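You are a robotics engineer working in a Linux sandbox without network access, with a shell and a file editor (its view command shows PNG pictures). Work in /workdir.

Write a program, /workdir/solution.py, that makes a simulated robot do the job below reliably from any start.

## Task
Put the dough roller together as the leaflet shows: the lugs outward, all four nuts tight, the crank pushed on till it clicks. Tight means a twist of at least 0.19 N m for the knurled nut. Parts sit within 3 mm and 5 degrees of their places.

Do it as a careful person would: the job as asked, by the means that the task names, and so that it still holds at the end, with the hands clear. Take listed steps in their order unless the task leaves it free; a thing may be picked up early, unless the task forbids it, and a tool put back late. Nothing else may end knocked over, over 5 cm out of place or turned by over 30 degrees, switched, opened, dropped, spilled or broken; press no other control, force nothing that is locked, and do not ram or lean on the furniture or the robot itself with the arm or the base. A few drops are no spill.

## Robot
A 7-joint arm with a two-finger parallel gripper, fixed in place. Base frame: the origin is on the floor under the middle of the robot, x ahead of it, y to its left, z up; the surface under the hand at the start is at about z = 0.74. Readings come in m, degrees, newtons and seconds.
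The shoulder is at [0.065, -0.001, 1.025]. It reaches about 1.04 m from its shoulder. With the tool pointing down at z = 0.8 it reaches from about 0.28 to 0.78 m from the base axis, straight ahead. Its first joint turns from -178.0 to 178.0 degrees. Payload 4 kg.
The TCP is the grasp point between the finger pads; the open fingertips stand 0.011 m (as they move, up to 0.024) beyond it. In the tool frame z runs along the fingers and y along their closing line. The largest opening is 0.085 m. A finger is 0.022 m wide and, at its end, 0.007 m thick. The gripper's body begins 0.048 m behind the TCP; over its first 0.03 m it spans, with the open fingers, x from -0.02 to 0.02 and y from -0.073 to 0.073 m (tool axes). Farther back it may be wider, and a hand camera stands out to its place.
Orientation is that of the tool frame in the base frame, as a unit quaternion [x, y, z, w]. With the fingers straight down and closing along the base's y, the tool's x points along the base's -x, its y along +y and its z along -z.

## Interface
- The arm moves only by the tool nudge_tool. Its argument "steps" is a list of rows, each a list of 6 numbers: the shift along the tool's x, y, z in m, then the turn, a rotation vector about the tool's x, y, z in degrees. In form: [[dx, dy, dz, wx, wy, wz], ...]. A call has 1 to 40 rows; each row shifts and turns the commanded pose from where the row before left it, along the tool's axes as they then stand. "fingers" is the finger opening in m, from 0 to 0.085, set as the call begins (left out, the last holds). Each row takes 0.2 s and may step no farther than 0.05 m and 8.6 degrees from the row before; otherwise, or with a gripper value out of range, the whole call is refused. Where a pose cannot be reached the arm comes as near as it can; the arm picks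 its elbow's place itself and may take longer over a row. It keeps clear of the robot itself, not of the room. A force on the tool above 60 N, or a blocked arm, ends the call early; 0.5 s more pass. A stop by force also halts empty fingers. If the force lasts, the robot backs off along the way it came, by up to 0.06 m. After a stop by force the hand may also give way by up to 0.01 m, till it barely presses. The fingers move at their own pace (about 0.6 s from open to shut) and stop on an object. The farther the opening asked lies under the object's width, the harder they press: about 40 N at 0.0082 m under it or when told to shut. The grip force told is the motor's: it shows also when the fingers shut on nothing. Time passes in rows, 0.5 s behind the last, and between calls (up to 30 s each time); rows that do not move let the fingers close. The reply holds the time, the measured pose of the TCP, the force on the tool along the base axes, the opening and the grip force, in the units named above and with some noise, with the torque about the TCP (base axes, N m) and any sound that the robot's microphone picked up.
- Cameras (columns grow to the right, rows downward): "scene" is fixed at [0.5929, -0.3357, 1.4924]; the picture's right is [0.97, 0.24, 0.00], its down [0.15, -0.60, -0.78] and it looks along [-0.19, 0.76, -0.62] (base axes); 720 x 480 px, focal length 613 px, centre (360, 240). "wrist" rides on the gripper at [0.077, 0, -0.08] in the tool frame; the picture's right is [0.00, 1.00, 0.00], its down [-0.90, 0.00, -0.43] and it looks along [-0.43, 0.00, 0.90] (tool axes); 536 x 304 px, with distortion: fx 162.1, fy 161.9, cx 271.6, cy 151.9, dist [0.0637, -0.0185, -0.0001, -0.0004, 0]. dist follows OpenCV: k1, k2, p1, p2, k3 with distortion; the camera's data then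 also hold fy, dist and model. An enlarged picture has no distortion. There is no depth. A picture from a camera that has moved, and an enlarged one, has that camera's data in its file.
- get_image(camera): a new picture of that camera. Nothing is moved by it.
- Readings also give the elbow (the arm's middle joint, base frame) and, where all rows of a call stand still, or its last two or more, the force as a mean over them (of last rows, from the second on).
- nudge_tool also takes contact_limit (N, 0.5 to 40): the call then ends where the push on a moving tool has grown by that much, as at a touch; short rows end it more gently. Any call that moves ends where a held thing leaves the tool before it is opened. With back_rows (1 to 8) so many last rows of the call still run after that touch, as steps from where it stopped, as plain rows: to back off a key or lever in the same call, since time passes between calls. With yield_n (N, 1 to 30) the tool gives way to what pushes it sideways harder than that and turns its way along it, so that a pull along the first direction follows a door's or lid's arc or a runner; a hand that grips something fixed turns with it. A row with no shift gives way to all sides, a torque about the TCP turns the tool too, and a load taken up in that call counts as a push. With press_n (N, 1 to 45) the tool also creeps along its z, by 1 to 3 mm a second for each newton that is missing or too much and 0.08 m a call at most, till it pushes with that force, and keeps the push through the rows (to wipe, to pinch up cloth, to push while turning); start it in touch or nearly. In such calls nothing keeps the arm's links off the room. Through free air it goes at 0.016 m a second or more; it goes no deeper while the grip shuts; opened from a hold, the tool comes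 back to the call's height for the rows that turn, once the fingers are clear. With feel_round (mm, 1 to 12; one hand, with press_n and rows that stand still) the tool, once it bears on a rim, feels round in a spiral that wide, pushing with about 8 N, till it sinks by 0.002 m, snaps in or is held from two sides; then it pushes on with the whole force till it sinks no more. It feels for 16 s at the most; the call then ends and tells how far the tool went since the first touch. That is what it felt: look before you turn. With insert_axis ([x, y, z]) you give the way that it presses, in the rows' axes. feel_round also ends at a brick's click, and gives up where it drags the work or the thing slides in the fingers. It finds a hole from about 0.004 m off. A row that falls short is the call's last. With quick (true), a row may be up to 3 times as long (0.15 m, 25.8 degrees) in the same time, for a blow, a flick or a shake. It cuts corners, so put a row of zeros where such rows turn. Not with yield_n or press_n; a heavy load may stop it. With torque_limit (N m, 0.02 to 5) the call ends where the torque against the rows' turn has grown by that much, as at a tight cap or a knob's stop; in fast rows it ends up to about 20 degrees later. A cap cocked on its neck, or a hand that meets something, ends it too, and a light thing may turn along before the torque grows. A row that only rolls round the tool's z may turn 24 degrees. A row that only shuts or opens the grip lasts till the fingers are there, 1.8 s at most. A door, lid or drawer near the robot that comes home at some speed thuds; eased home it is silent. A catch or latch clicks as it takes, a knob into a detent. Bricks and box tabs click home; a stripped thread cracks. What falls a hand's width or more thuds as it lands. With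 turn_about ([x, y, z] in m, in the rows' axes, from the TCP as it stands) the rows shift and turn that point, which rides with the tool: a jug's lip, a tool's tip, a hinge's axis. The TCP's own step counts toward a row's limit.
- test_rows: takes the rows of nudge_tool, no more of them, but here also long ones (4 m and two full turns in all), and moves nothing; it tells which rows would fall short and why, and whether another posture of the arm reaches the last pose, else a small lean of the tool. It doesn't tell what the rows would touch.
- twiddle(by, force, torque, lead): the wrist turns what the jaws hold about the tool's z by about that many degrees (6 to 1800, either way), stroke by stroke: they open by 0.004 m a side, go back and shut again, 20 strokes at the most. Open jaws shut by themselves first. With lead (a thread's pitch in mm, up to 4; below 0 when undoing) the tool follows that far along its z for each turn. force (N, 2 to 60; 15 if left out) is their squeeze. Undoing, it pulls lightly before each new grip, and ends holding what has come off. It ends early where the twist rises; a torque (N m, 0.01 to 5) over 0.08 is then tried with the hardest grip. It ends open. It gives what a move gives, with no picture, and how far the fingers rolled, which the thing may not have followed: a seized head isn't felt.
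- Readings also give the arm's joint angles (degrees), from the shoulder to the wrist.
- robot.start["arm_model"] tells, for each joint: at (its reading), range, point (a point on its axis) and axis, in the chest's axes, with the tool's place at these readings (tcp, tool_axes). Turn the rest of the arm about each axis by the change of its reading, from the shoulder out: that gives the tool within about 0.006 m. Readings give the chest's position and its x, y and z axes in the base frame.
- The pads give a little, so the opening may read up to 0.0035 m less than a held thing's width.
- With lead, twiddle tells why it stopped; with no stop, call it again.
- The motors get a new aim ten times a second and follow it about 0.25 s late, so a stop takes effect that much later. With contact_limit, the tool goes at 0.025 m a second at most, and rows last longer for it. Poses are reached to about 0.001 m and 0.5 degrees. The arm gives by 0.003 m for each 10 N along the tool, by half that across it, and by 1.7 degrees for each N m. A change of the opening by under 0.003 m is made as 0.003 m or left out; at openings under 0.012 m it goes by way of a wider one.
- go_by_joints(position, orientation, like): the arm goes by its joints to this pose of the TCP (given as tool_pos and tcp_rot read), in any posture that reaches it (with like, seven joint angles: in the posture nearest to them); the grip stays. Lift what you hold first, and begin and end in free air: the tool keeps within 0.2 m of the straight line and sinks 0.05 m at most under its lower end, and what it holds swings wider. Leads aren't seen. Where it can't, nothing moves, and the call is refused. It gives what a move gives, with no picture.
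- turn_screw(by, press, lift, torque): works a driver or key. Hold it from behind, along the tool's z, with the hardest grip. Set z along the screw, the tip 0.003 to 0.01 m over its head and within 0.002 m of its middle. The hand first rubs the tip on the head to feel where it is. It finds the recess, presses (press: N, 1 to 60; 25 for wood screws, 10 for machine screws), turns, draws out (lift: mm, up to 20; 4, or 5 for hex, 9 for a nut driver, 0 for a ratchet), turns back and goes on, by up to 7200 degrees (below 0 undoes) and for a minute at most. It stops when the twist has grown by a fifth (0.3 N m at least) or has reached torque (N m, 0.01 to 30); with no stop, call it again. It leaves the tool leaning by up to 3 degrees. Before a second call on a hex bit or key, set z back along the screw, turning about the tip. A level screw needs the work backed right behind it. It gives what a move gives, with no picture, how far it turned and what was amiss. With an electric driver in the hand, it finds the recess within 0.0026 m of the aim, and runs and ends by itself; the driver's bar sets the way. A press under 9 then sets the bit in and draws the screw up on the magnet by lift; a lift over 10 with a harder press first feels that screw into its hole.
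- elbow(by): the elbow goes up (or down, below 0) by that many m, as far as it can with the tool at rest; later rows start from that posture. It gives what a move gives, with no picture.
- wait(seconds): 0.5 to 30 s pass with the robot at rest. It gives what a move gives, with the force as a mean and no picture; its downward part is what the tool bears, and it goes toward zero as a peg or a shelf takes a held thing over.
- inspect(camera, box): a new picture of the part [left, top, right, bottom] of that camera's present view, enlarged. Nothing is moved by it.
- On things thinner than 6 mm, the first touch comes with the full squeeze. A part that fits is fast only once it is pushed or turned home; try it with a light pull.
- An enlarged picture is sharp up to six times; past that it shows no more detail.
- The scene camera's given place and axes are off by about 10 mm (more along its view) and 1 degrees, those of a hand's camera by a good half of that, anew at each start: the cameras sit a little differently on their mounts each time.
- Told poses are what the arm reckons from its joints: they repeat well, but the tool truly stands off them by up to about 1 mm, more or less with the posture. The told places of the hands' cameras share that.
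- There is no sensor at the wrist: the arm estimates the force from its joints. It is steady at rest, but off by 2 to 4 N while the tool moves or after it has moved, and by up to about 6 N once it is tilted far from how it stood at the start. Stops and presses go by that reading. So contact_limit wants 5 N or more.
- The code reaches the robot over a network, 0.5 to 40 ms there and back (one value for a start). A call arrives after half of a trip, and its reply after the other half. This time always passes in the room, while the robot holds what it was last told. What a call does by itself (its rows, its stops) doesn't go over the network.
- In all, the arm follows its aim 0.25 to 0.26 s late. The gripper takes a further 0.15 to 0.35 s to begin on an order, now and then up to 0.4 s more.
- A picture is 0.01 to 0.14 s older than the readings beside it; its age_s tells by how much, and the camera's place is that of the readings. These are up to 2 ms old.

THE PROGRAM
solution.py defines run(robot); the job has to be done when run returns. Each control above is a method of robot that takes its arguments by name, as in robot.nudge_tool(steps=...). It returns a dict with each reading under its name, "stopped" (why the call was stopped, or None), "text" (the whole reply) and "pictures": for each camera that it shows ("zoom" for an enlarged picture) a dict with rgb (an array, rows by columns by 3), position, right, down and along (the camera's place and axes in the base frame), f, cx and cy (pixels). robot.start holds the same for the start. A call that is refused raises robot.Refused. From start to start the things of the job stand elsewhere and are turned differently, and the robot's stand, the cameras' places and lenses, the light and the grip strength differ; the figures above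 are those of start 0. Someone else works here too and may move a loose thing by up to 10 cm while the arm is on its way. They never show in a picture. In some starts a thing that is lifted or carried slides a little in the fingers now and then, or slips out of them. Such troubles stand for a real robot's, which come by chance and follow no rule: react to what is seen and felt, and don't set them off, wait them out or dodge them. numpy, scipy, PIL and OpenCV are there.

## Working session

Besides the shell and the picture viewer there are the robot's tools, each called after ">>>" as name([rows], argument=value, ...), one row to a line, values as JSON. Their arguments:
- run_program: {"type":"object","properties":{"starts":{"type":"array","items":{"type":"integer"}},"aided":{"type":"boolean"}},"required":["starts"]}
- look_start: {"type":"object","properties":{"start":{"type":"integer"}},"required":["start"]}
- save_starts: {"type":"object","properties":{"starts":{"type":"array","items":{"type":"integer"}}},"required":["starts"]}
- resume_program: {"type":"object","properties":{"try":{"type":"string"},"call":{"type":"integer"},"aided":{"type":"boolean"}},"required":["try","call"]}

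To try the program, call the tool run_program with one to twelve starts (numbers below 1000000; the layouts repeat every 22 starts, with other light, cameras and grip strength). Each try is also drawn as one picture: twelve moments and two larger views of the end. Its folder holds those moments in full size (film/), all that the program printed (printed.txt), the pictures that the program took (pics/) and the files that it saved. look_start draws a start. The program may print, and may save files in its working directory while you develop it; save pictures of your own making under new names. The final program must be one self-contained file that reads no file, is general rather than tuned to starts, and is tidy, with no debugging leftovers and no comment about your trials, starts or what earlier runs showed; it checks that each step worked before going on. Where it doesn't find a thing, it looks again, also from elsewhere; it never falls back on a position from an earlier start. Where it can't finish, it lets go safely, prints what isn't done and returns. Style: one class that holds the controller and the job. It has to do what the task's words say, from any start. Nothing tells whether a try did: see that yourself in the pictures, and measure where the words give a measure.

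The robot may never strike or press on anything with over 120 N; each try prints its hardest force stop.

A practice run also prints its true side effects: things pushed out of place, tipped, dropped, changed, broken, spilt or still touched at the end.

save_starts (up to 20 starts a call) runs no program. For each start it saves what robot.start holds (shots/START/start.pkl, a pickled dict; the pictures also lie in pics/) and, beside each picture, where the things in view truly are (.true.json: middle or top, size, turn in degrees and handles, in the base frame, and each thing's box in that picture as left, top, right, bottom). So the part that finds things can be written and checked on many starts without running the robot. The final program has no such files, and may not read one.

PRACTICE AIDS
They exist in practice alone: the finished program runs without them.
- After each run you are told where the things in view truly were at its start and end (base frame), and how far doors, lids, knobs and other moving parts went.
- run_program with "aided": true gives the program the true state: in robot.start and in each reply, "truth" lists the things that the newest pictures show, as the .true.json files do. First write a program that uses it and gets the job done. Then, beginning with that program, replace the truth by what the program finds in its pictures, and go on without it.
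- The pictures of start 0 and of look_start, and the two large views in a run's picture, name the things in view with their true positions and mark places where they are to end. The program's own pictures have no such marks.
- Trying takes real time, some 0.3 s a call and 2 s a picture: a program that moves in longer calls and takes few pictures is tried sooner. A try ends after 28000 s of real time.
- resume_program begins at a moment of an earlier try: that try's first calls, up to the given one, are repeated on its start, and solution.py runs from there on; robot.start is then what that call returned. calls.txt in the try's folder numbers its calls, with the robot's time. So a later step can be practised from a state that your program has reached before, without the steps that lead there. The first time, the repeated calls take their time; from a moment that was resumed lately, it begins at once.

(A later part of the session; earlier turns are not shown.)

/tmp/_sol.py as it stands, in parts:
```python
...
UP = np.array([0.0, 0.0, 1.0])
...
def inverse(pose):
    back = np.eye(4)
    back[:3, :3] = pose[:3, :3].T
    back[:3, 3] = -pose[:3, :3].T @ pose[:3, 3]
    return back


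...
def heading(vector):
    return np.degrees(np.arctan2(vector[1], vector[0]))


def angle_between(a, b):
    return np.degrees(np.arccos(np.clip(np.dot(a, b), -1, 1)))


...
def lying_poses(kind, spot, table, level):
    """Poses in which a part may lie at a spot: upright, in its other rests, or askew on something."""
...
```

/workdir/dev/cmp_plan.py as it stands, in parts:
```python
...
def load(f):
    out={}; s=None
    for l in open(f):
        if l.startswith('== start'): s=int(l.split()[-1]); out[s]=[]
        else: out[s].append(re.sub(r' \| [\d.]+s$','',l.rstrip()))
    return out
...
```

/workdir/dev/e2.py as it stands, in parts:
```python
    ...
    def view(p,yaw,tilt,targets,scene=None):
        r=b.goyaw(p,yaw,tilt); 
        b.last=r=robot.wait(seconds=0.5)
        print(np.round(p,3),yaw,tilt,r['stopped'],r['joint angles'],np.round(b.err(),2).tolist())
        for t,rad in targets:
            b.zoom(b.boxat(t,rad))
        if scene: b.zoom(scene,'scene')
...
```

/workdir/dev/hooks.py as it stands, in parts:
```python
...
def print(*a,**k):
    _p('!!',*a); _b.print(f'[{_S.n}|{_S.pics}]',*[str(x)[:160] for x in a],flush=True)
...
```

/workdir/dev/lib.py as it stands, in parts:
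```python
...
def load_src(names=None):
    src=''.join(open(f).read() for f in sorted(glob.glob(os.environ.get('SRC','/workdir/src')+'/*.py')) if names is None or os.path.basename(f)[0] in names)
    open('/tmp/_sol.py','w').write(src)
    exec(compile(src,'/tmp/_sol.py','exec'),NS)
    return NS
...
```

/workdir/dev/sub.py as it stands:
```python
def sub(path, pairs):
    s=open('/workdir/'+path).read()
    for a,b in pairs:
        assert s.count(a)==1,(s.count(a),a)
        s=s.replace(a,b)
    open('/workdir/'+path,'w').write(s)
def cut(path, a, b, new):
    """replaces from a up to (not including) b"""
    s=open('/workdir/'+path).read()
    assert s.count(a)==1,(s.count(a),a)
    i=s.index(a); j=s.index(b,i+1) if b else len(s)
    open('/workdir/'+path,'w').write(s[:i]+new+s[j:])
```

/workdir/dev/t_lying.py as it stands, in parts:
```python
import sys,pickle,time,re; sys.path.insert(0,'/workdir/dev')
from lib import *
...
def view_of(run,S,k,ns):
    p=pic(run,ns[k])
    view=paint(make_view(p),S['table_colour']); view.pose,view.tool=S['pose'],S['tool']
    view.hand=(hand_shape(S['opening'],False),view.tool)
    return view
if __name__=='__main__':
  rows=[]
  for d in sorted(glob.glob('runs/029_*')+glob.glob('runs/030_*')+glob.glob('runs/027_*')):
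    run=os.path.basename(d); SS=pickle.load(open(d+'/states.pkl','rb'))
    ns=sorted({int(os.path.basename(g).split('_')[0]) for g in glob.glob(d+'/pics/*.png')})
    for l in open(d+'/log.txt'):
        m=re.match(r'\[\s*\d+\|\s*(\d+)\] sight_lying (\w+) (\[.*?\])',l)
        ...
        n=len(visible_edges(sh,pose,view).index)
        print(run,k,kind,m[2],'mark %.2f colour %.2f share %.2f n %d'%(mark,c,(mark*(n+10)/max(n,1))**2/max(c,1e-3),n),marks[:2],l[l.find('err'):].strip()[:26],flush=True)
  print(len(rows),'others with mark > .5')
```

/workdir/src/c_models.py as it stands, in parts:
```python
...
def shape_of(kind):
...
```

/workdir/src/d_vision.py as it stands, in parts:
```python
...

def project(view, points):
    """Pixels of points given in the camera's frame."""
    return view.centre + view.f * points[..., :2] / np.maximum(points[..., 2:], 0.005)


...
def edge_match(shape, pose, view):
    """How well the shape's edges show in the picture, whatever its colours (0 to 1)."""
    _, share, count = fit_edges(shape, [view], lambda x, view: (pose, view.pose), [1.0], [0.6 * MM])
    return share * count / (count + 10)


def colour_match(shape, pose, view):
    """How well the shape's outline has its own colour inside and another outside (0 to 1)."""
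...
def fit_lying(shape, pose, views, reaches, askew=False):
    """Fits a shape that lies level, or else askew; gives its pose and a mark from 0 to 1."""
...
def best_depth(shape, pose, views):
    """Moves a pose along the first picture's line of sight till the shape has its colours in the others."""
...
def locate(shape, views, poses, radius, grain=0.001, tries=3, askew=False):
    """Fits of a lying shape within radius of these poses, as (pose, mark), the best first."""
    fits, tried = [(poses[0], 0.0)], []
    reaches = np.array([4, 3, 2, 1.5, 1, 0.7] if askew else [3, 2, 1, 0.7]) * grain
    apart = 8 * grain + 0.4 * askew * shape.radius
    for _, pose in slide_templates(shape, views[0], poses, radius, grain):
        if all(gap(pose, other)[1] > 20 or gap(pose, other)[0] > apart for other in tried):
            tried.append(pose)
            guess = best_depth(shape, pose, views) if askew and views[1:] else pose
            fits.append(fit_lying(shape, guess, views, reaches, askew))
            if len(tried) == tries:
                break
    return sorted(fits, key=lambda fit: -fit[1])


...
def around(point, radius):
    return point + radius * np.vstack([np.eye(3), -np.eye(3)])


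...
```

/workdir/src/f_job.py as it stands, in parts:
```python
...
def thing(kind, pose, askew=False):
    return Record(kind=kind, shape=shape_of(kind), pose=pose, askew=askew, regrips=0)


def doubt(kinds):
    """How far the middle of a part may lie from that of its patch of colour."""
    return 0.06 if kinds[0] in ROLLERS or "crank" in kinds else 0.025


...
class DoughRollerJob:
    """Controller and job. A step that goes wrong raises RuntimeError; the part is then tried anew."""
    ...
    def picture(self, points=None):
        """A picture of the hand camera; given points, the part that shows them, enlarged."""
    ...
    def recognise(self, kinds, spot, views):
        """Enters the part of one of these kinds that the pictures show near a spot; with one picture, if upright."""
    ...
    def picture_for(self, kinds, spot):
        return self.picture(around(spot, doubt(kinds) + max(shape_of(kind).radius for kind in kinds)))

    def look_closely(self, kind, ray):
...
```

```bash
cd /workdir && sed -n '/^def nut_shape/,/^def /p' src/c_models.py; sed -n '/^def make_shape/,/^def /p' src/b_geom.py; cat > dev/t_nut.py <<'E'
import sys,pickle,time,re; sys.path.insert(0,'/workdir/dev')
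from lib import *
globals().update(load_src())
from t_lying import view_of
def cases(pats,least=0.2):
  for d in sorted(sum((glob.glob('runs/'+p) for p in pats),[])):
    if not os.path.exists(d+'/states.pkl') or not glob.glob(d+'/pics/*.png'): continue
    run=os.path.basename(d); SS=pickle.load(open(d+'/states.pkl','rb'))
    ns=sorted({int(os.path.basename(g).split('_')[0]) for g in glob.glob(d+'/pics/*.png')})
    for l in open(d+'/log.txt'):
        m=re.match(r"\[\s*\d+\|\s*(\d+)\] recognise (\d) [\[(]'nut',?[\])] (\[.*?\]) \[\[([\d.]+)",l)
        if not m or float(m[4])<least: continue
        k,n=int(m[1]),int(m[2]); S=SS[k]
        views=[]
        for j in range(n):
            v=view_of(run,SS[k-2*j],k-2*j,ns); v.blockers=[v.hand]+[(shape_of(a),b) for a,b in SS[k-2*j]['fixed']+SS[k-2*j]['loose']]; views.append(v)
        yield run,k,S,views,m[3],float(m[4]),'-> None' not in l
if __name__=='__main__':
  sh=shape_of('nut'); out=[]
  for run,k,S,views,where,old,ok in cases(sys.argv[1:]):
    askew=len(views)>1; spot=S['call'][1][1]
    pose,mark=locate(sh,views,lying_poses('nut',spot,S['table'],not askew),0.025,0.0008,24 if askew else 3,askew)[0]
    e=[edge_match(sh,pose,v) for v in views]; c=[colour_match(sh,pose,v) for v in views]
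    print(run,k,len(views),where,'old',old,ok,'mark %.2f'%mark,'edge',np.round(e,2),'col',np.round(c,2),'up %.2f z %.1f'%(pose[2,2],1000*(pose[2,3]-S['table'])),flush=True)
E
time python3 dev/t_nut.py '037_*' '031_start2037' '027_start6' > dev/nut_a.txt; cat dev/nut_a.txt | cut -c1-170
```

```text
def nut_shape():
    return make_shape([lathe([(COLLAR, 13.1), (16, 13.1)], "z"), lathe([(0, 7), (COLLAR, 7)], "z", sides=24)],
                      ["black"], rim(0, 0, 16, 3.3, 1) + rim(0, 0, 0, 3.3, -1), spacing=1.0)


def crank_shape():
def make_shape(solids, colours=("black",), lines=(), hollow=None, spacing=1.5, inset=1.2):
    """A shape from convex solids; the last colour named goes for the remaining ones.

    lines are further edges on its faces; hollow tells which points are cut away; inset is how far
    inside its outline it shows its own colour.
    """
    planes, rows = [], []
    found = [facets(np.asarray(points, float) * MM) for points in solids]
    drawn = [(np.array(a) * MM, np.array(b) * MM, np.array(n, float), np.array(n, float))
             for a, b, n in lines]
    for owner, (faces, edges) in enumerate(found + [(None, drawn)]):
        if faces is not None:
            planes.append(faces)
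        for a, b, first, second in edges:
            length = np.linalg.norm(b - a)
            count = max(1, round(length / (spacing * MM)))
            kind = 2 if faces is None else int(first @ second < 0.68)
            rest = np.r_[(b - a) / length, first, second, kind, owner, length / count]
            rows += [np.r_[a + (b - a) * (k + 0.5) / count, rest] for k in range(count)]
    rows = np.array(rows)
    shape = Record(planes=np.vstack(planes), corners=[np.asarray(p, float) * MM for p in solids],
                   first=np.cumsum([0] + [len(p) for p in planes[:-1]]), inset=inset * MM)
    buried = distances(shape, rows[:, :3]) < 0.02 * MM
    buried &= rows[:, 13:14] != np.arange(len(solids))
    keep = ~buried.any(1)
    if hollow:
        keep &= ~hollow(rows[:, :3] / MM)
    rows = rows[keep | (rows[:, 12] == 2)]
    shape.points, shape.tangents = rows[:, :3], rows[:, 3:6]
    shape.left, shape.right = rows[:, 6:9], rows[:, 9:12]
    shape.sharp, shape.lengths = rows[:, 12] > 0, rows[:, 14]
    shape.tints = [colours[min(k, len(colours) - 1)] for k in range(len(solids) + 1)]
    shape.colours = np.array([COLOURS.index(name) for name in shape.tints])[rows[:, 13].astype(int)]
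    shape.vertices = corners = np.vstack(shape.corners)
    shape.low, shape.high = corners.min(0), corners.max(0)
    shape.middle = (shape.low + shape.high) / 2
    shape.radius = np.linalg.norm(corners - shape.middle, axis=1).max()
    probes = np.vstack([corners, shape.points])
    shape.probes = probes[np.unique((probes / (3 * MM)).round(), axis=0, return_index=True)[1]]
    return shape


def distances(shape, points):
027_start6 19 1 [-208.0, -199.0, 15.0] old 0.56 True mark 0.56 edge [0.54] col [0.62] up 1.00 z 0.0
027_start6 20 1 [-184.0, -149.0, 15.0] old 0.58 True mark 0.58 edge [0.56] col [0.64] up 1.00 z 0.1
027_start6 21 1 [-338.0, -122.0, 15.0] old 0.61 True mark 0.61 edge [0.57] col [0.71] up 1.00 z 0.1
027_start6 22 1 [-669.0, -102.0, 15.0] old 0.2 False mark 0.20 edge [0.19] col [0.22] up 1.00 z 0.0
027_start6 23 1 [78.0, 181.0, 15.0] old 0.28 False mark 0.28 edge [0.23] col [0.36] up 1.00 z -0.0
027_start6 31 1 [216.0, -25.0, 15.0] old 0.73 True mark 0.73 edge [0.59] col [0.98] up 1.00 z 0.0
031_start2037 20 1 [-320.0, -119.0, 15.0] old 0.34 False mark 0.34 edge [0.3] col [0.45] up 1.00 z -0.0
031_start2037 21 1 [-414.0, -169.0, 15.0] old 0.6 True mark 0.60 edge [0.6] col [0.64] up 1.00 z 0.1
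031_start2037 22 1 [-667.0, -101.0, 14.0] old 0.22 False mark 0.22 edge [0.23] col [0.22] up 1.00 z 0.0
031_start2037 29 1 [168.0, 31.0, 15.0] old 0.62 True mark 0.62 edge [0.6] col [0.68] up 1.00 z 0.1
031_start2037 30 1 [347.0, -177.0, 15.0] old 0.61 True mark 0.61 edge [0.64] col [0.62] up 1.00 z 0.2
031_start2037 39 1 [-396.0, -226.0, 15.0] old 0.59 True mark 0.59 edge [0.6] col [0.62] up 1.00 z 0.0
037_start2049 25 1 [178.0, -96.0, 15.0] old 0.62 True mark 0.62 edge [0.57] col [0.73] up 1.00 z 0.1
037_start2049 26 1 [149.0, -186.0, 15.0] old 0.59 True mark 0.59 edge [0.54] col [0.67] up 1.00 z 0.1
037_start2049 27 1 [230.0, -66.0, 15.0] old 0.79 True mark 0.79 edge [0.68] col [0.99] up 1.00 z -0.0
037_start2049 35 1 [-113.0, -210.0, 15.0] old 0.58 True mark 0.58 edge [0.55] col [0.64] up 1.00 z 0.1
037_start2049 47 1 [-295.0, -255.0, 14.0] old 0.27 False mark 0.27 edge [0.17] col [0.44] up 1.00 z 0.0
037_start2050 19 1 [-176.0, -75.0, 15.0] old 0.65 True mark 0.65 edge [0.68] col [0.65] up 1.00 z 0.1
037_start2050 20 1 [-667.0, -102.0, 14.0] old 0.2 False mark 0.20 edge [0.19] col [0.22] up 1.00 z -0.0
037_start2050 29 1 [134.0, -106.0, 15.0] old 0.63 True mark 0.63 edge [0.62] col [0.68] up 1.00 z 0.1
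037_start2050 30 1 [155.0, -180.0, 15.0] old 0.62 True mark 0.62 edge [0.63] col [0.65] up 1.00 z 0.1
037_start2050 31 1 [270.0, 114.0, 15.0] old 0.62 True mark 0.62 edge [0.61] col [0.67] up 1.00 z 0.1
037_start2050 44 1 [-654.0, -92.0, 14.0] old 0.24 False mark 0.24 edge [0.23] col [0.25] up 1.00 z 0.0
037_start2051 18 1 [-277.0, -180.0, 15.0] old 0.61 True mark 0.61 edge [0.62] col [0.65] up 1.00 z 0.1
037_start2051 19 1 [-348.0, -114.0, 15.0] old 0.65 True mark 0.65 edge [0.6] col [0.75] up 1.00 z 0.0
037_start2051 28 1 [300.0, 50.0, 15.0] old 0.68 True mark 0.68 edge [0.63] col [0.79] up 1.00 z 0.0
037_start2051 38 1 [123.0, -116.0, 15.0] old 0.65 True mark 0.65 edge [0.67] col [0.66] up 1.00 z 0.1
037_start2052 22 1 [-184.0, -149.0, 15.0] old 0.58 True mark 0.58 edge [0.56] col [0.64] up 1.00 z 0.1
037_start2052 23 1 [-209.0, -198.0, 15.0] old 0.59 True mark 0.59 edge [0.6] col [0.61] up 1.00 z 0.1
037_start2052 24 1 [-339.0, -121.0, 15.0] old 0.65 True mark 0.65 edge [0.62] col [0.74] up 1.00 z 0.1
037_start2052 25 1 [77.0, 181.0, 15.0] old 0.23 False mark 0.23 edge [0.24] col [0.24] up 1.00 z -0.0
037_start2052 26 1 [-668.0, -102.0, 15.0] old 0.2 False mark 0.20 edge [0.19] col [0.23] up 1.00 z -0.0
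037_start2052 27 1 [-265.0, -284.0, 15.0] old 0.24 False mark 0.24 edge [0.15] col [0.42] up 1.00 z -0.0
037_start2052 35 1 [215.0, -25.0, 15.0] old 0.74 True mark 0.74 edge [0.61] col [0.97] up 1.00 z 0.0
037_start2052 138 3 [-192.0, -131.0, 14.0] old 0.71 True mark 0.71 edge [0.79 0.6  0.63] col [1.   0.62 0.6 ] up 1.00 z 0.0
037_start2053 18 1 [-167.0, 38.0, 15.0] old 0.62 True mark 0.62 edge [0.59] col [0.69] up 1.00 z 0.1
037_start2053 19 1 [49.0, -108.0, 15.0] old 0.56 True mark 0.56 edge [0.59] col [0.56] up 1.00 z -0.0
037_start2053 20 1 [164.0, -95.0, 15.0] old 0.52 True mark 0.52 edge [0.54] col [0.53] up 1.00 z 0.0
037_start2053 21 1 [-665.0, -103.0, 15.0] old 0.21 False mark 0.21 edge [0.19] col [0.25] up 1.00 z 0.0
037_start2053 32 1 [170.0, -173.0, 15.0] old 0.6 True mark 0.60 edge [0.6] col [0.64] up 1.00 z 0.2
037_start2053 76 1 [-661.0, -89.0, 15.0] old 0.2 False mark 0.20 edge [0.19] col [0.24] up 1.00 z 0.0
037_start2053 116 1 [86.0, -266.0, 15.0] old 0.29 False mark 0.29 edge [0.22] col [0.42] up 1.00 z 0.0
037_start2054 19 1 [-82.0, 162.0, 15.0] old 0.54 True mark 0.54 edge [0.5] col [0.63] up 1.00 z 0.1
037_start2054 29 1 [244.0, -170.0, 15.0] old 0.6 True mark 0.60 edge [0.58] col [0.67] up 1.00 z 0.1
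037_start2054 30 1 [150.0, 42.0, 15.0] old 0.55 True mark 0.55 edge [0.48] col [0.68] up 1.00 z 0.0
037_start2054 33 1 [-13.0, 134.0, 15.0] old 0.49 True mark 0.49 edge [0.42] col [0.62] up 1.00 z -0.0
037_start2054 66 1 [-665.0, -71.0, 15.0] old 0.26 False mark 0.26 edge [0.22] col [0.34] up 1.00 z -0.0
037_start2054 124 1 [170.0, -265.0, 15.0] old 0.25 False mark 0.25 edge [0.18] col [0.38] up 1.00 z -0.0
037_start2054 138 3 [-12.0, 131.0, 14.0] old 0.43 False mark 0.43 edge [0.44 0.22 0.29] col [0.84 0.49 0.51] up -1.00 z 19.6
037_start2054 159 3 [-11.0, 132.0, 14.0] old 0.49 True mark 0.49 edge [0.45 0.18 0.42] col [1.   0.47 0.56] up 1.00 z -0.1
037_start2054 170 3 [-273.0, -51.0, 10.0] old 0.59 True mark 0.59 edge [0.75 0.28 0.43] col [1.   0.54 0.65] up 1.00 z -1.0
037_start2055 20 1 [-141.0, -64.0, 15.0] old 0.63 True mark 0.63 edge [0.64] col [0.65] up 1.00 z 0.1
037_start2055 21 1 [4.0, 232.0, 15.0] old 0.56 True mark 0.56 edge [0.57] col [0.56] up 1.00 z -0.1
037_start2055 22 1 [-670.0, -102.0, 14.0] old 0.21 False mark 0.21 edge [0.18] col [0.24] up 1.00 z 0.0
037_start2055 29 1 [182.0, -87.0, 15.0] old 0.56 True mark 0.56 edge [0.55] col [0.6] up 1.00 z 0.1
037_start2055 30 1 [126.0, 199.0, 15.0] old 0.6 True mark 0.60 edge [0.56] col [0.68] up 1.00 z 0.1
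037_start2055 39 1 [31.0, -261.0, 15.0] old 0.23 False mark 0.23 edge [0.13] col [0.44] up 1.00 z -0.0
037_start2055 69 1 [253.0, 124.0, 15.0] old 0.23 False mark 0.23 edge [0.35] col [0.18] up 1.00 z -0.0
037_start2055 103 1 [-268.0, -265.0, 14.0] old 0.27 False mark 0.27 edge [0.15] col [0.5] up 1.00 z -0.0
037_start2055 112 1 [240.0, 122.0, 15.0] old 0.22 False mark 0.22 edge [0.25] col [0.21] up 1.00 z -0.0
037_start2055 138 1 [-102.0, -262.0, 15.0] old 0.3 False mark 0.30 edge [0.22] col [0.42] up 1.00 z 0.0
037_start2055 139 1 [-111.0, -287.0, 15.0] old 0.23 False mark 0.23 edge [0.13] col [0.45] up 1.00 z 0.0
037_start2056 20 1 [-61.0, 131.0, 15.0] old 0.46 True mark 0.46 edge [0.4] col [0.55] up 1.00 z -0.0
037_start2056 21 1 [-156.0, 91.0, 15.0] old 0.57 True mark 0.57 edge [0.55] col [0.63] up 1.00 z 0.0
037_start2056 28 1 [194.0, -116.0, 15.0] old 0.58 True mark 0.58 edge [0.53] col [0.69] up 1.00 z 0.1
037_start2056 40 1 [-471.0, -141.0, 15.0] old 0.6 True mark 0.60 edge [0.56] col [0.7] up 1.00 z 0.0
037_start2056 69 1 [-106.0, -253.0, 15.0] old 0.24 False mark 0.24 edge [0.15] col [0.42] up 1.00 z -0.0
037_start2056 101 1 [-660.0, -86.0, 15.0] old 0.23 False mark 0.23 edge [0.19] col [0.3] up 1.00 z 0.0
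037_start3000 19 1 [-80.0, 160.0, 15.0] old 0.45 True mark 0.45 edge [0.38] col [0.56] up 1.00 z 0.0
037_start3000 25 1 [243.0, -168.0, 15.0] old 0.56 True mark 0.56 edge [0.51] col [0.65] up 1.00 z 0.1
037_start3000 26 1 [151.0, 43.0, 15.0] old 0.53 True mark 0.53 edge [0.45] col [0.67] up 1.00 z 0.1
037_start3000 31 1 [-14.0, 136.0, 15.0] old 0.44 False mark 0.44 edge [0.36] col [0.58] up 1.00 z 0.0
037_start3000 54 3 [-14.0, 134.0, 14.0] old 0.44 False mark 0.44 edge [0.52 0.31 0.12] col [1.   0.55 0.37] up 1.00 z 0.3
037_start3000 75 3 [-13.0, 136.0, 14.0] old 0.45 False mark 0.45 edge [0.54 0.32 0.13] col [0.99 0.59 0.3 ] up 1.00 z 0.1
037_start3000 156 3 [-15.0, 134.0, 14.0] old 0.34 False mark 0.34 edge [0.37 0.19 0.11] col [0.84 0.5  0.34] up -1.00 z 20.4
037_start3000 171 3 [-16.0, 133.0, 18.0] old 0.35 False mark 0.35 edge [0.36 0.22 0.11] col [0.84 0.5  0.35] up -1.00 z 20.9
037_start3000 192 3 [-14.0, 134.0, 14.0] old 0.41 False mark 0.41 edge [0.43 0.27 0.12] col [0.99 0.55 0.36] up 1.00 z -0.1
037_start3000 237 3 [-16.0, 134.0, 14.0] old 0.35 False mark 0.35 edge [0.38 0.22 0.11] col [0.84 0.49 0.3 ] up -1.00 z 20.2
037_start3000 252 3 [-15.0, 133.0, 18.0] old 0.35 False mark 0.35 edge [0.49 0.1  0.09] col [0.99 0.53 0.28] up 1.00 z 11.2
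037_start3000 273 3 [-14.0, 133.0, 18.0] old 0.34 False mark 0.34 edge [0.38 0.16 0.13] col [0.85 0.45 0.39] up -0.99 z 20.9
037_start3000 308 3 [-14.0, 132.0, 14.0] old 0.36 False mark 0.36 edge [0.39 0.2  0.12] col [0.84 0.5  0.38] up -1.00 z 21.2
037_start3000 323 3 [-15.0, 133.0, 18.0] old 0.34 False mark 0.34 edge [0.4  0.15 0.11] col [0.84 0.5  0.36] up -1.00 z 20.4
037_start3000 344 3 [-13.0, 134.0, 14.0] old 0.35 False mark 0.35 edge [0.4  0.05 0.12] col [1.   0.48 0.45] up 1.00 z 11.6
037_start3000 377 3 [-14.0, 133.0, 10.0] old 0.36 False mark 0.36 edge [0.41 0.18 0.12] col [0.85 0.47 0.4 ] up -0.99 z 20.9
037_start3000 392 3 [-15.0, 134.0, 18.0] old 0.37 False mark 0.37 edge [0.43 0.06 0.15] col [0.99 0.47 0.47] up 1.00 z 10.4
037_start3000 413 3 [-13.0, 133.0, 14.0] old 0.35 False mark 0.35 edge [0.23 0.14 0.23] col [0.62 0.74 0.56] up 0.86 z 5.1
037_start3000 443 3 [-15.0, 134.0, 10.0] old 0.34 False mark 0.34 edge [0.2  0.18 0.2 ] col [0.63 0.66 0.52] up 0.85 z 4.7
037_start3000 458 3 [-15.0, 133.0, 18.0] old 0.36 False mark 0.36 edge [0.41 0.25 0.1 ] col [0.84 0.48 0.32] up -1.00 z 20.3
037_start3000 479 3 [-15.0, 133.0, 14.0] old 0.4 False mark 0.40 edge [0.49 0.13 0.18] col [1.   0.43 0.49] up 0.99 z -0.3
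037_start3000 487 3 [261.0, -64.0, 10.0] old 0.42 False mark 0.42 edge [0.32 0.36 0.1 ] col [0.85 0.71 0.43] up 0.59 z 5.1
037_start3000 517 3 [-15.0, 134.0, 10.0] old 0.38 False mark 0.38 edge [0.44 0.17 0.11] col [1.   0.56 0.35] up 0.99 z 1.3
037_start3000 532 3 [-16.0, 133.0, 18.0] old 0.35 False mark 0.35 edge [0.41 0.15 0.14] col [0.84 0.44 0.38] up -1.00 z 20.6
037_start3000 559 3 [-13.0, 133.0, 14.0] old 0.35 False mark 0.35 edge [0.21 0.16 0.25] col [0.64 0.59 0.47] up 0.85 z 4.4
037_start3002 20 1 [-61.0, 131.0, 15.0] old 0.46 True mark 0.46 edge [0.41] col [0.56] up 1.00 z -0.0
037_start3002 21 1 [-155.0, 91.0, 15.0] old 0.62 True mark 0.62 edge [0.6] col [0.69] up 1.00 z 0.1
037_start3002 22 1 [-669.0, -103.0, 16.0] old 0.21 False mark 0.21 edge [0.16] col [0.3] up 1.00 z 0.0
037_start3002 29 1 [193.0, -116.0, 15.0] old 0.63 True mark 0.63 edge [0.61] col [0.71] up 1.00 z 0.0
037_start3002 40 1 [-471.0, -143.0, 15.0] old 0.64 True mark 0.64 edge [0.62] col [0.7] up 1.00 z 0.1
037_start3002 62 1 [-114.0, -280.0, 15.0] old 0.26 False mark 0.26 edge [0.18] col [0.41] up 1.00 z 0.0
037_start3002 73 1 [-660.0, -85.0, 16.0] old 0.23 False mark 0.23 edge [0.2] col [0.28] up 1.00 z 0.0
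037_start3002 115 3 [-159.0, 45.0, 10.0] old 0.53 True mark 0.53 edge [0.58 0.   0.52] col [0.97 0.   0.61] up 1.00 z -4.4
037_start3002 132 3 [48.0, -182.0, 10.0] old 0.7 True mark 0.70 edge [0.7  0.53 0.67] col [1.   0.69 0.59] up 1.00 z -0.8
037_start3002 149 3 [-84.0, 140.0, 14.0] old 0.6 True mark 0.60 edge [0.47 0.44 0.47] col [1.   0.7  0.57] up 1.00 z 0.0
037_start3002 160 3 [18.0, -133.0, 10.0] old 0.71 True mark 0.71 edge [0.67 0.65 0.56] col [0.99 0.78 0.6 ] up 1.00 z -4.8
037_start3002 170 3 [-227.0, -223.0, 10.0] old 0.63 True mark 0.63 edge [0.56 0.63 0.64] col [0.69 0.65 0.58] up 1.00 z -5.2
037_start3002 198 3 [199.0, -69.0, 10.0] old 0.71 True mark 0.71 edge [0.76 0.65 0.54] col [1.   0.73 0.6 ] up 1.00 z -0.7
037_start3002 209 3 [288.0, -36.0, 10.0] old 0.71 True mark 0.71 edge [0.65 0.66 0.63] col [0.99 0.73 0.59] up 1.00 z -0.7
037_start3009 20 1 [-195.0, -128.0, 15.0] old 0.57 True mark 0.57 edge [0.56] col [0.61] up 1.00 z 0.1
037_start3009 33 1 [278.0, -1.0, 15.0] old 0.83 True mark 0.83 edge [0.75] col [1.] up 1.00 z -0.0
037_start3009 34 1 [293.0, -112.0, 15.0] old 0.63 True mark 0.63 edge [0.59] col [0.72] up 1.00 z 0.1
037_start3009 41 1 [38.0, -113.0, 15.0] old 0.62 True mark 0.62 edge [0.55] col [0.75] up 1.00 z 0.1
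037_start3009 54 1 [-663.0, -98.0, 15.0] old 0.23 False mark 0.23 edge [0.23] col [0.24] up 1.00 z -0.0
037_start3010 18 1 [-669.0, -103.0, 15.0] old 0.21 False mark 0.21 edge [0.18] col [0.25] up 1.00 z -0.0
037_start3010 27 1 [63.0, -106.0, 15.0] old 0.56 True mark 0.56 edge [0.5] col [0.66] up 1.00 z 0.1
037_start3010 28 1 [76.0, 130.0, 15.0] old 0.51 True mark 0.51 edge [0.43] col [0.64] up 1.00 z 0.1
037_start3010 29 1 [149.0, 103.0, 15.0] old 0.54 True mark 0.54 edge [0.48] col [0.65] up 1.00 z -0.0
037_start3010 37 1 [118.0, -172.0, 15.0] old 0.57 True mark 0.57 edge [0.48] col [0.72] up 1.00 z 0.0
037_start3010 46 1 [-650.0, 133.0, 15.0] old 0.22 False mark 0.22 edge [0.16] col [0.33] up 1.00 z -0.0
real	1m13.469s
user	1m13.717s
sys	0m0.255s
```

```bash
cd /workdir && cat > dev/t_nut2.py <<'E'
import sys; sys.path.insert(0,'/workdir/dev')
from t_nut import *
sh=shape_of('nut')
for run,k,S,views,where,old,ok in cases(sys.argv[1:]):
    askew=len(views)>1; spot=S['call'][1][1]; row=[]
    base=[v.lab for v in views]
    for mode in ('plain','gain','local'):
        for v,lab in zip(views,base):
            if mode=='gain': v.lab=lab*np.float32(np.clip(60/np.median(lab[...,0]),1,2))
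            if mode=='local':
                L=cv2.resize(cv2.GaussianBlur(cv2.resize(lab[...,0],None,fx=.125,fy=.125,interpolation=cv2.INTER_AREA),(0,0),4),lab.shape[1::-1])
                v.lab=lab*np.clip(55/L,1,2.2)[...,None]
        pose,mark=locate(sh,views,lying_poses('nut',spot,S['table'],not askew),0.025,0.0008,24 if askew else 3,askew)[0]
        row.append('%s %.2f up %5.2f z %5.1f'%(mode,mark,pose[2,2],1000*(pose[2,3]-S['table'])))
    print(run,k,len(views),where,ok,'L %.0f'%np.median(base[0][...,0]),' | '.join(row),flush=True)
E
time python3 dev/t_nut2.py '037_start3000' '037_start2054' '037_start3002' '037_start2055' '031_start2037' > dev/nut_b.txt; cat dev/nut_b.txt | cut -c5-190
```

```text
start2037 20 1 [-320.0, -119.0, 15.0] False L 66 plain 0.34 up  1.00 z  -0.0 | gain 0.34 up  1.00 z  -0.0 | local 0.35 up  1.00 z  -0.0
start2037 21 1 [-414.0, -169.0, 15.0] True L 76 plain 0.60 up  1.00 z   0.1 | gain 0.60 up  1.00 z   0.1 | local 0.60 up  1.00 z   0.1
start2037 22 1 [-667.0, -101.0, 14.0] False L 77 plain 0.22 up  1.00 z   0.0 | gain 0.22 up  1.00 z   0.0 | local 0.23 up  1.00 z   0.0
start2037 29 1 [168.0, 31.0, 15.0] True L 64 plain 0.62 up  1.00 z   0.1 | gain 0.62 up  1.00 z   0.1 | local 0.63 up  1.00 z   0.1
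start2037 30 1 [347.0, -177.0, 15.0] True L 76 plain 0.61 up  1.00 z   0.2 | gain 0.61 up  1.00 z   0.2 | local 0.61 up  1.00 z   0.2
start2037 39 1 [-396.0, -226.0, 15.0] True L 76 plain 0.59 up  1.00 z   0.0 | gain 0.59 up  1.00 z   0.0 | local 0.61 up  1.00 z   0.0
start2054 19 1 [-82.0, 162.0, 15.0] True L 48 plain 0.54 up  1.00 z   0.1 | gain 0.57 up  1.00 z   0.1 | local 0.61 up  1.00 z   0.1
start2054 29 1 [244.0, -170.0, 15.0] True L 55 plain 0.60 up  1.00 z   0.1 | gain 0.62 up  1.00 z   0.1 | local 0.64 up  1.00 z   0.1
start2054 30 1 [150.0, 42.0, 15.0] True L 51 plain 0.55 up  1.00 z   0.0 | gain 0.58 up  1.00 z   0.1 | local 0.64 up  1.00 z   0.0
start2054 33 1 [-13.0, 134.0, 15.0] True L 42 plain 0.49 up  1.00 z  -0.0 | gain 0.55 up  1.00 z  -0.0 | local 0.59 up  1.00 z  -0.0
start2054 66 1 [-665.0, -71.0, 15.0] False L 52 plain 0.26 up  1.00 z  -0.0 | gain 0.27 up  1.00 z  -0.0 | local 0.23 up  1.00 z  -0.0
start2054 124 1 [170.0, -265.0, 15.0] False L 63 plain 0.25 up  1.00 z  -0.0 | gain 0.25 up  1.00 z  -0.0 | local 0.25 up  1.00 z  -0.0
start2054 138 3 [-12.0, 131.0, 14.0] False L 46 plain 0.43 up -1.00 z  19.6 | gain 0.47 up -1.00 z  19.5 | local 0.51 up -1.00 z  19.4
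start2054 159 3 [-11.0, 132.0, 14.0] True L 44 plain 0.49 up  1.00 z  -0.1 | gain 0.45 up  1.00 z  10.8 | local 0.49 up -1.00 z  19.9
start2054 170 3 [-273.0, -51.0, 10.0] True L 63 plain 0.59 up  1.00 z  -1.0 | gain 0.59 up  1.00 z  -1.0 | local 0.61 up  1.00 z  -1.1
start2055 20 1 [-141.0, -64.0, 15.0] True L 58 plain 0.63 up  1.00 z   0.1 | gain 0.63 up  1.00 z   0.1 | local 0.65 up  1.00 z   0.1
start2055 21 1 [4.0, 232.0, 15.0] True L 47 plain 0.56 up  1.00 z  -0.1 | gain 0.58 up  1.00 z  -0.1 | local 0.61 up  1.00 z  -0.2
start2055 22 1 [-670.0, -102.0, 14.0] False L 58 plain 0.21 up  1.00 z   0.0 | gain 0.21 up  1.00 z   0.0 | local 0.23 up  1.00 z   0.0
start2055 29 1 [182.0, -87.0, 15.0] True L 58 plain 0.56 up  1.00 z   0.1 | gain 0.56 up  1.00 z   0.1 | local 0.57 up  1.00 z   0.1
start2055 30 1 [126.0, 199.0, 15.0] True L 55 plain 0.60 up  1.00 z   0.1 | gain 0.62 up  1.00 z   0.1 | local 0.68 up  1.00 z   0.1
start2055 39 1 [31.0, -261.0, 15.0] False L 60 plain 0.23 up  1.00 z  -0.0 | gain 0.23 up  1.00 z  -0.0 | local 0.30 up  1.00 z  -0.0
start2055 69 1 [253.0, 124.0, 15.0] False L 51 plain 0.23 up  1.00 z  -0.0 | gain 0.24 up  1.00 z  -0.0 | local 0.26 up  1.00 z  -0.0
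start2055 103 1 [-268.0, -265.0, 14.0] False L 66 plain 0.27 up  1.00 z  -0.0 | gain 0.27 up  1.00 z  -0.0 | local 0.29 up  1.00 z  -0.0
start2055 112 1 [240.0, 122.0, 15.0] False L 57 plain 0.22 up  1.00 z  -0.0 | gain 0.22 up  1.00 z  -0.0 | local 0.21 up  1.00 z   0.0
start2055 138 1 [-102.0, -262.0, 15.0] False L 60 plain 0.30 up  1.00 z   0.0 | gain 0.30 up  1.00 z   0.0 | local 0.29 up  1.00 z   0.0
start2055 139 1 [-111.0, -287.0, 15.0] False L 66 plain 0.23 up  1.00 z   0.0 | gain 0.23 up  1.00 z   0.0 | local 0.24 up  1.00 z   0.0
start3000 19 1 [-80.0, 160.0, 15.0] True L 42 plain 0.45 up  1.00 z   0.0 | gain 0.51 up  1.00 z   0.0 | local 0.57 up  1.00 z  -0.0
start3000 25 1 [243.0, -168.0, 15.0] True L 51 plain 0.56 up  1.00 z   0.1 | gain 0.58 up  1.00 z   0.1 | local 0.61 up  1.00 z   0.1
start3000 26 1 [151.0, 43.0, 15.0] True L 46 plain 0.53 up  1.00 z   0.1 | gain 0.59 up  1.00 z   0.1 | local 0.65 up  1.00 z   0.1
start3000 31 1 [-14.0, 136.0, 15.0] False L 36 plain 0.44 up  1.00 z   0.0 | gain 0.53 up  1.00 z  -0.0 | local 0.56 up  1.00 z  -0.0
start3000 54 3 [-14.0, 134.0, 14.0] False L 45 plain 0.44 up  1.00 z   0.3 | gain 0.50 up  1.00 z   0.2 | local 0.54 up  1.00 z   0.2
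start3000 75 3 [-13.0, 136.0, 14.0] False L 43 plain 0.45 up  1.00 z   0.1 | gain 0.50 up  1.00 z   0.2 | local 0.54 up  1.00 z   0.2
start3000 156 3 [-15.0, 134.0, 14.0] False L 39 plain 0.34 up -1.00 z  20.4 | gain 0.40 up -1.00 z  20.2 | local 0.45 up -1.00 z  20.2
start3000 171 3 [-16.0, 133.0, 18.0] False L 41 plain 0.35 up -1.00 z  20.9 | gain 0.42 up  1.00 z  11.5 | local 0.45 up -1.00 z  20.8
start3000 192 3 [-14.0, 134.0, 14.0] False L 39 plain 0.41 up  1.00 z  -0.1 | gain 0.49 up  1.00 z  -0.3 | local 0.53 up  1.00 z  -0.3
start3000 237 3 [-16.0, 134.0, 14.0] False L 40 plain 0.35 up -1.00 z  20.2 | gain 0.41 up -1.00 z  20.1 | local 0.46 up -1.00 z  20.1
start3000 252 3 [-15.0, 133.0, 18.0] False L 42 plain 0.35 up  1.00 z  11.2 | gain 0.40 up  1.00 z  11.3 | local 0.44 up  1.00 z  11.3
start3000 273 3 [-14.0, 133.0, 18.0] False L 39 plain 0.34 up -0.99 z  20.9 | gain 0.40 up  1.00 z  11.2 | local 0.44 up  1.00 z  11.2
start3000 308 3 [-14.0, 132.0, 14.0] False L 41 plain 0.36 up -1.00 z  21.2 | gain 0.42 up -1.00 z  21.3 | local 0.45 up -1.00 z  21.3
start3000 323 3 [-15.0, 133.0, 18.0] False L 41 plain 0.34 up -1.00 z  20.4 | gain 0.40 up  1.00 z  10.3 | local 0.44 up -1.00 z  20.3
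start3000 344 3 [-13.0, 134.0, 14.0] False L 38 plain 0.35 up  1.00 z  11.6 | gain 0.40 up  1.00 z  11.6 | local 0.43 up  1.00 z  11.6
start3000 377 3 [-14.0, 133.0, 10.0] False L 43 plain 0.36 up -0.99 z  20.9 | gain 0.41 up -1.00 z  20.9 | local 0.45 up -1.00 z  20.9
start3000 392 3 [-15.0, 134.0, 18.0] False L 44 plain 0.37 up  1.00 z  10.4 | gain 0.42 up  1.00 z  10.1 | local 0.46 up  1.00 z  10.8
start3000 413 3 [-13.0, 133.0, 14.0] False L 43 plain 0.35 up  0.86 z   5.1 | gain 0.40 up  1.00 z  11.2 | local 0.44 up  0.99 z  11.2
start3000 443 3 [-15.0, 134.0, 10.0] False L 42 plain 0.34 up  0.85 z   4.7 | gain 0.37 up  0.85 z   3.8 | local 0.41 up  1.00 z  10.5
start3000 458 3 [-15.0, 133.0, 18.0] False L 42 plain 0.36 up -1.00 z  20.3 | gain 0.41 up -1.00 z  20.3 | local 0.45 up -1.00 z  20.3
start3000 479 3 [-15.0, 133.0, 14.0] False L 43 plain 0.40 up  0.99 z  -0.3 | gain 0.46 up  1.00 z  -0.3 | local 0.50 up  1.00 z  -0.4
start3000 487 3 [261.0, -64.0, 10.0] False L 57 plain 0.42 up  0.59 z   5.1 | gain 0.44 up  0.58 z   5.1 | local 0.62 up  1.00 z   0.6
start3000 517 3 [-15.0, 134.0, 10.0] False L 37 plain 0.38 up  0.99 z   1.3 | gain 0.40 up  1.00 z  11.0 | local 0.43 up  1.00 z  10.9
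start3000 532 3 [-16.0, 133.0, 18.0] False L 40 plain 0.35 up -1.00 z  20.6 | gain 0.40 up  1.00 z  11.2 | local 0.44 up  1.00 z  11.3
start3000 559 3 [-13.0, 133.0, 14.0] False L 40 plain 0.35 up  0.85 z   4.4 | gain 0.40 up  0.99 z  11.0 | local 0.44 up  1.00 z  11.3
start3002 20 1 [-61.0, 131.0, 15.0] True L 45 plain 0.46 up  1.00 z  -0.0 | gain 0.51 up  1.00 z  -0.0 | local 0.56 up  1.00 z  -0.0
start3002 21 1 [-155.0, 91.0, 15.0] True L 46 plain 0.62 up  1.00 z   0.1 | gain 0.66 up  1.00 z   0.1 | local 0.69 up  1.00 z   0.1
start3002 22 1 [-669.0, -103.0, 16.0] False L 54 plain 0.21 up  1.00 z   0.0 | gain 0.22 up  1.00 z   0.0 | local 0.26 up  1.00 z   0.0
start3002 29 1 [193.0, -116.0, 15.0] True L 56 plain 0.63 up  1.00 z   0.0 | gain 0.65 up  1.00 z   0.0 | local 0.67 up  1.00 z   0.0
start3002 40 1 [-471.0, -143.0, 15.0] True L 63 plain 0.64 up  1.00 z   0.1 | gain 0.64 up  1.00 z   0.1 | local 0.65 up  1.00 z   0.1
start3002 62 1 [-114.0, -280.0, 15.0] False L 62 plain 0.26 up  1.00 z   0.0 | gain 0.26 up  1.00 z   0.0 | local 0.28 up  1.00 z  -0.0
start3002 73 1 [-660.0, -85.0, 16.0] False L 51 plain 0.23 up  1.00 z   0.0 | gain 0.23 up  1.00 z   0.0 | local 0.25 up  1.00 z   0.0
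start3002 115 3 [-159.0, 45.0, 10.0] True L 44 plain 0.53 up  1.00 z  -4.4 | gain 0.57 up  1.00 z  -4.4 | local 0.59 up  1.00 z  -4.5
start3002 132 3 [48.0, -182.0, 10.0] True L 58 plain 0.70 up  1.00 z  -0.8 | gain 0.70 up  1.00 z  -0.8 | local 0.73 up  1.00 z  -0.8
start3002 149 3 [-84.0, 140.0, 14.0] True L 42 plain 0.60 up  1.00 z   0.0 | gain 0.67 up  1.00 z   0.0 | local 0.70 up  1.00 z   0.0
start3002 160 3 [18.0, -133.0, 10.0] True L 62 plain 0.71 up  1.00 z  -4.8 | gain 0.71 up  1.00 z  -4.8 | local 0.74 up  1.00 z  -4.8
start3002 170 3 [-227.0, -223.0, 10.0] True L 61 plain 0.63 up  1.00 z  -5.2 | gain 0.63 up  1.00 z  -5.2 | local 0.66 up  1.00 z  -5.2
start3002 198 3 [199.0, -69.0, 10.0] True L 63 plain 0.71 up  1.00 z  -0.7 | gain 0.72 up  1.00 z  -0.7 | local 0.75 up  1.00 z  -0.8
start3002 209 3 [288.0, -36.0, 10.0] True L 61 plain 0.71 up  1.00 z  -0.7 | gain 0.71 up  1.00 z  -0.7 | local 0.74 up  1.00 z  -0.7
real	3m8.439s
user	3m8.790s
sys	0m0.278s
```

```bash
cd /workdir && cp -r src dev/old/src_037 && python3 - <<'E'
import sys; sys.path.insert(0,'dev')
from sub import sub
sub('src/d_vision.py',[
('''def project(view, points):
''','''def lift_shadows(view):
    """Strengthens the colour steps in the dark parts of a picture, so that edges in a shadow count as well."""
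    coarse = cv2.resize(view.lab[..., 0], None, fx=0.125, fy=0.125, interpolation=cv2.INTER_AREA)
    lightness = cv2.resize(cv2.GaussianBlur(coarse, (0, 0), 4), view.lab.shape[1::-1])
    view.lab = view.lab * (55 / np.clip(lightness, 25, 55))[..., None]
    return view


def project(view, points):
'''),
('''            guess = best_depth(shape, pose, views) if askew and views[1:] else pose
            fits.append(fit_lying(shape, guess, views, reaches, askew))
''','''            guesses = [pose, best_depth(shape, pose, views)] if askew and views[1:] else [pose]
            fits += [fit_lying(shape, guess, views, reaches, askew) for guess in guesses]
'''),
])
sub('src/f_job.py',[
('''        return self.picture(around(spot, doubt(kinds) + max(shape_of(kind).radius for kind in kinds)))
''','''        return lift_shadows(self.picture(around(spot, doubt(kinds) + max(shape_of(kind).radius for kind in kinds))))
'''),
])
E
cat > dev/t_rec.py <<'E'
# replays every recognise call of runs with the present src; compares with what the run found
import sys,pickle,time,re; sys.path.insert(0,'/workdir/dev')
from lib import *
globals().update(load_src())
from t_lying import view_of
for d in sorted(sum((glob.glob('runs/'+p) for p in sys.argv[2:]),[])):
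    if not os.path.exists(d+'/states.pkl') or not glob.glob(d+'/pics/*.png'): continue
    run=os.path.basename(d); SS=pickle.load(open(d+'/states.pkl','rb')); same=0
    ns=sorted({int(os.path.basename(g).split('_')[0]) for g in glob.glob(d+'/pics/*.png')})
    for l in open(d+'/log.txt'):
        m=re.match(r"\[\s*\d+\|\s*(\d+)\] recognise (\d) ([\[(].*?[\])]) (\[.*?\]) (\[\[.*\]\]) -> (.*) [\d.]+s",l)
        if not m or m[2] not in sys.argv[1]: continue
        k,n=int(m[1]),int(m[2])
        while 'call' not in SS[k] or SS[k]['call'][0]!='recognise': k+=1
        call=SS[k]['call']; old=eval(m[6])
        k0=k-1 if old and 'roller' in old[0] and any(a==old[0] for a,_ in SS[k]['loose']) else k
        S=SS[k0]; views=[]
        for j in range(n):
            T=SS[k0-2*j]; v=lift_shadows(view_of(run,T,k0-2*j,ns)); v.blockers=[v.hand]+[(shape_of(a),b) for a,b in T['fixed']+T['loose']]; views.append(v)
        job=DoughRollerJob.__new__(DoughRollerJob); job.table=S['table']
        job.fixed=[thing(a,b) for a,b in S['fixed']]; job.loose=[thing(a,b) for a,b in S['loose']]; F=job.fixed[0].pose
        got=[]; job.add=got.append; t=time.time()
        job.recognise(call[1][0],call[1][1],views)
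        new=None
        if got:
            r=inverse(F)@got[0].pose; new=(got[0].kind,np.round(r[:3,3]*1000,1),round(heading(r[:3,0]),1),round(angle_between(r[:3,2],UP),1))
        if old:
            q=re.match(r'(\[.*?\]) yaw (\S+) tilt (\S+)',old[1]); o=(old[0],np.array(eval(q[1])),float(q[2]),float(q[3]))
        ok=(not old and not new) or (old and new and o[0]==new[0] and np.linalg.norm(o[1]-new[1])<1.5 and abs(o[3]-new[3])<4 and (o[0]=='nut' or abs((o[2]-new[2]+180)%360-180)<3))
        same+=bool(ok)
        if not ok: print(run,k,n,m[3],m[4],m[5],'OLD',old,'NEW',new,'%.1fs'%(time.time()-t),flush=True)
    print(run,'same',same,flush=True)
E
(timeout 560 python3 dev/t_rec.py 123 '037_start20*' '037_start300[29]' '037_start3010' > dev/rec_a.txt 2>&1 &) ; timeout 560 python3 dev/t_rec.py 123 '037_start3000' > dev/rec_b.txt 2>&1; sleep 5; cut -c1-260 dev/rec_a.txt dev/rec_b.txt
```

```text
037_start2049 17 1 ('bridge', 'crank') [-157.0, 107.0, 15.0] [[0.69, 0.69, 0.3], [0.28, 0.27, 0.19]] OLD ('bridge', '[-155.7, 108.4, 0.0] yaw -23.5 tilt 0.1', 'err [-1.6, -0.6, -0.6] yaw -68.6 vs 112.0 tilt 0') NEW ('bridge', array([-155.7,  108.4,    0. ]), n
037_start2049 same 28
037_start2050 same 30
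037_start2051 same 27
037_start2052 148 1 ('spacer',) [-651.0, -120.0, 15.0] [[0.46, 0.41, 0.28]] OLD ('spacer', '[-663.4, -106.8, -0.1] yaw 179.7 tilt 0.0', 'err [324.3, 476.3, -90.4] yaw 44.8 vs 45.0 tilt 0') NEW None 0.1s
037_start2052 same 48
037_start2053 same 39
037_start2054 138 3 ['nut'] [-12.0, 131.0, 14.0] [[0.43, 0.42, 0.41]] OLD None NEW ('nut', array([-11.5, 131.2,  -1.2]), np.float64(47.6), np.float64(0.9)) 3.1s
037_start2054 179 1 ('spacer',) [21.0, -265.0, 15.0] [[0.45, 0.39, 0.3]] OLD None NEW ('spacer', array([  39.5, -260. ,   -0.3]), np.float64(-135.5), np.float64(0.1)) 0.1s
037_start2054 same 48
037_start2055 same 47
037_start2056 same 36
037_start3000 31 1 ('nut',) [-14.0, 136.0, 15.0] [[0.44, 0.0]] OLD None NEW ('nut', array([-1.42e+01,  1.34e+02,  1.00e-01]), np.float64(47.5), np.float64(0.1)) 0.0s
037_start3000 54 3 ['nut'] [-14.0, 134.0, 14.0] [[0.44, 0.42, 0.37]] OLD None NEW ('nut', array([-12.9, 130.5,   0.4]), np.float64(155.6), np.float64(2.3)) 2.6s
037_start3000 75 3 ['nut'] [-13.0, 136.0, 14.0] [[0.45, 0.37, 0.37]] OLD None NEW ('nut', array([-12. , 130.1,   0.8]), np.float64(-49.0), np.float64(5.6)) 2.6s
037_start3000 156 3 ['nut'] [-15.0, 134.0, 14.0] [[0.34, 0.34, 0.34]] OLD None NEW ('nut', array([-12. , 130.4,   0.7]), np.float64(-48.6), np.float64(4.6)) 2.9s
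037_start3000 171 3 ['nut'] [-16.0, 133.0, 18.0] [[0.35, 0.35, 0.34]] OLD None NEW ('nut', array([-13.3, 131.6,   0.3]), np.float64(45.8), np.float64(4.0)) 3.1s
037_start3000 192 3 ['nut'] [-14.0, 134.0, 14.0] [[0.41, 0.35, 0.34]] OLD None NEW ('nut', array([-12. , 130.7,   0.7]), np.float64(-46.6), np.float64(4.0)) 3.4s
037_start3000 237 3 ['nut'] [-16.0, 134.0, 14.0] [[0.35, 0.35, 0.35]] OLD None NEW ('nut', array([-12.6, 130.6,   0. ]), np.float64(-47.9), np.float64(2.2)) 3.2s
037_start3000 252 3 ['nut'] [-15.0, 133.0, 18.0] [[0.35, 0.35, 0.35]] OLD None NEW ('nut', array([-13. , 130.5,   0.4]), np.float64(46.1), np.float64(2.4)) 3.3s
037_start3000 273 3 ['nut'] [-14.0, 133.0, 18.0] [[0.34, 0.34, 0.34]] OLD None NEW ('nut', array([-12.7, 131.7,   0.4]), np.float64(46.0), np.float64(1.1)) 3.0s
037_start3000 308 3 ['nut'] [-14.0, 132.0, 14.0] [[0.36, 0.35, 0.35]] OLD None NEW ('nut', array([-13. , 131.8,   0.7]), np.float64(28.8), np.float64(2.9)) 2.9s
037_start3000 323 3 ['nut'] [-15.0, 133.0, 18.0] [[0.34, 0.34, 0.34]] OLD None NEW ('nut', array([-13.5, 130.6,  -0.3]), np.float64(46.4), np.float64(3.5)) 3.1s
037_start3000 344 3 ['nut'] [-13.0, 134.0, 14.0] [[0.35, 0.34, 0.34]] OLD None NEW ('nut', array([-1.310e+01,  1.312e+02,  1.000e-01]), np.float64(153.5), np.float64(1.0)) 3.2s
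037_start3000 377 3 ['nut'] [-14.0, 133.0, 10.0] [[0.36, 0.35, 0.35]] OLD None NEW ('nut', array([-13. , 132.6,   0.4]), np.float64(-42.2), np.float64(6.4)) 3.0s
037_start3000 392 3 ['nut'] [-15.0, 134.0, 18.0] [[0.37, 0.36, 0.36]] OLD None NEW ('nut', array([-13.1, 130.6,  -0.3]), np.float64(46.1), np.float64(2.8)) 3.0s
037_start3000 413 3 ['nut'] [-13.0, 133.0, 14.0] [[0.35, 0.35, 0.35]] OLD None NEW ('nut', array([-12.4, 130.5,   0.6]), np.float64(-47.8), np.float64(3.3)) 2.7s
037_start3000 443 3 ['nut'] [-15.0, 134.0, 10.0] [[0.34, 0.32, 0.32]] OLD None NEW ('nut', array([-1.300e+01,  1.324e+02, -1.000e-01]), np.float64(8.6), np.float64(3.3)) 3.0s
037_start3000 458 3 ['nut'] [-15.0, 133.0, 18.0] [[0.36, 0.36, 0.35]] OLD None NEW ('nut', array([-12.9, 131.5,  -0.3]), np.float64(47.9), np.float64(3.4)) 3.8s
037_start3000 479 3 ['nut'] [-15.0, 133.0, 14.0] [[0.4, 0.34, 0.33]] OLD None NEW ('nut', array([-11.7, 130.4,   0.9]), np.float64(-47.1), np.float64(7.1)) 3.6s
037_start3000 487 3 ['nut'] [261.0, -64.0, 10.0] [[0.42, 0.42, 0.42]] OLD None NEW ('nut', array([225.3, -73.7,   0.3]), np.float64(-177.0), np.float64(1.0)) 2.6s
037_start3000 517 3 ['nut'] [-15.0, 134.0, 10.0] [[0.38, 0.33, 0.33]] OLD None NEW ('nut', array([-12.9, 130.2,   0.2]), np.float64(45.8), np.float64(3.1)) 3.2s
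037_start3000 532 3 ['nut'] [-16.0, 133.0, 18.0] [[0.35, 0.34, 0.34]] OLD None NEW ('nut', array([-1.320e+01,  1.307e+02,  1.000e-01]), np.float64(45.7), np.float64(3.2)) 3.2s
037_start3000 559 3 ['nut'] [-13.0, 133.0, 14.0] [[0.35, 0.35, 0.34]] OLD None NEW ('nut', array([-13.2, 130.5,   0.5]), np.float64(-153.7), np.float64(3.8)) 3.2s
037_start3000 same 48
```

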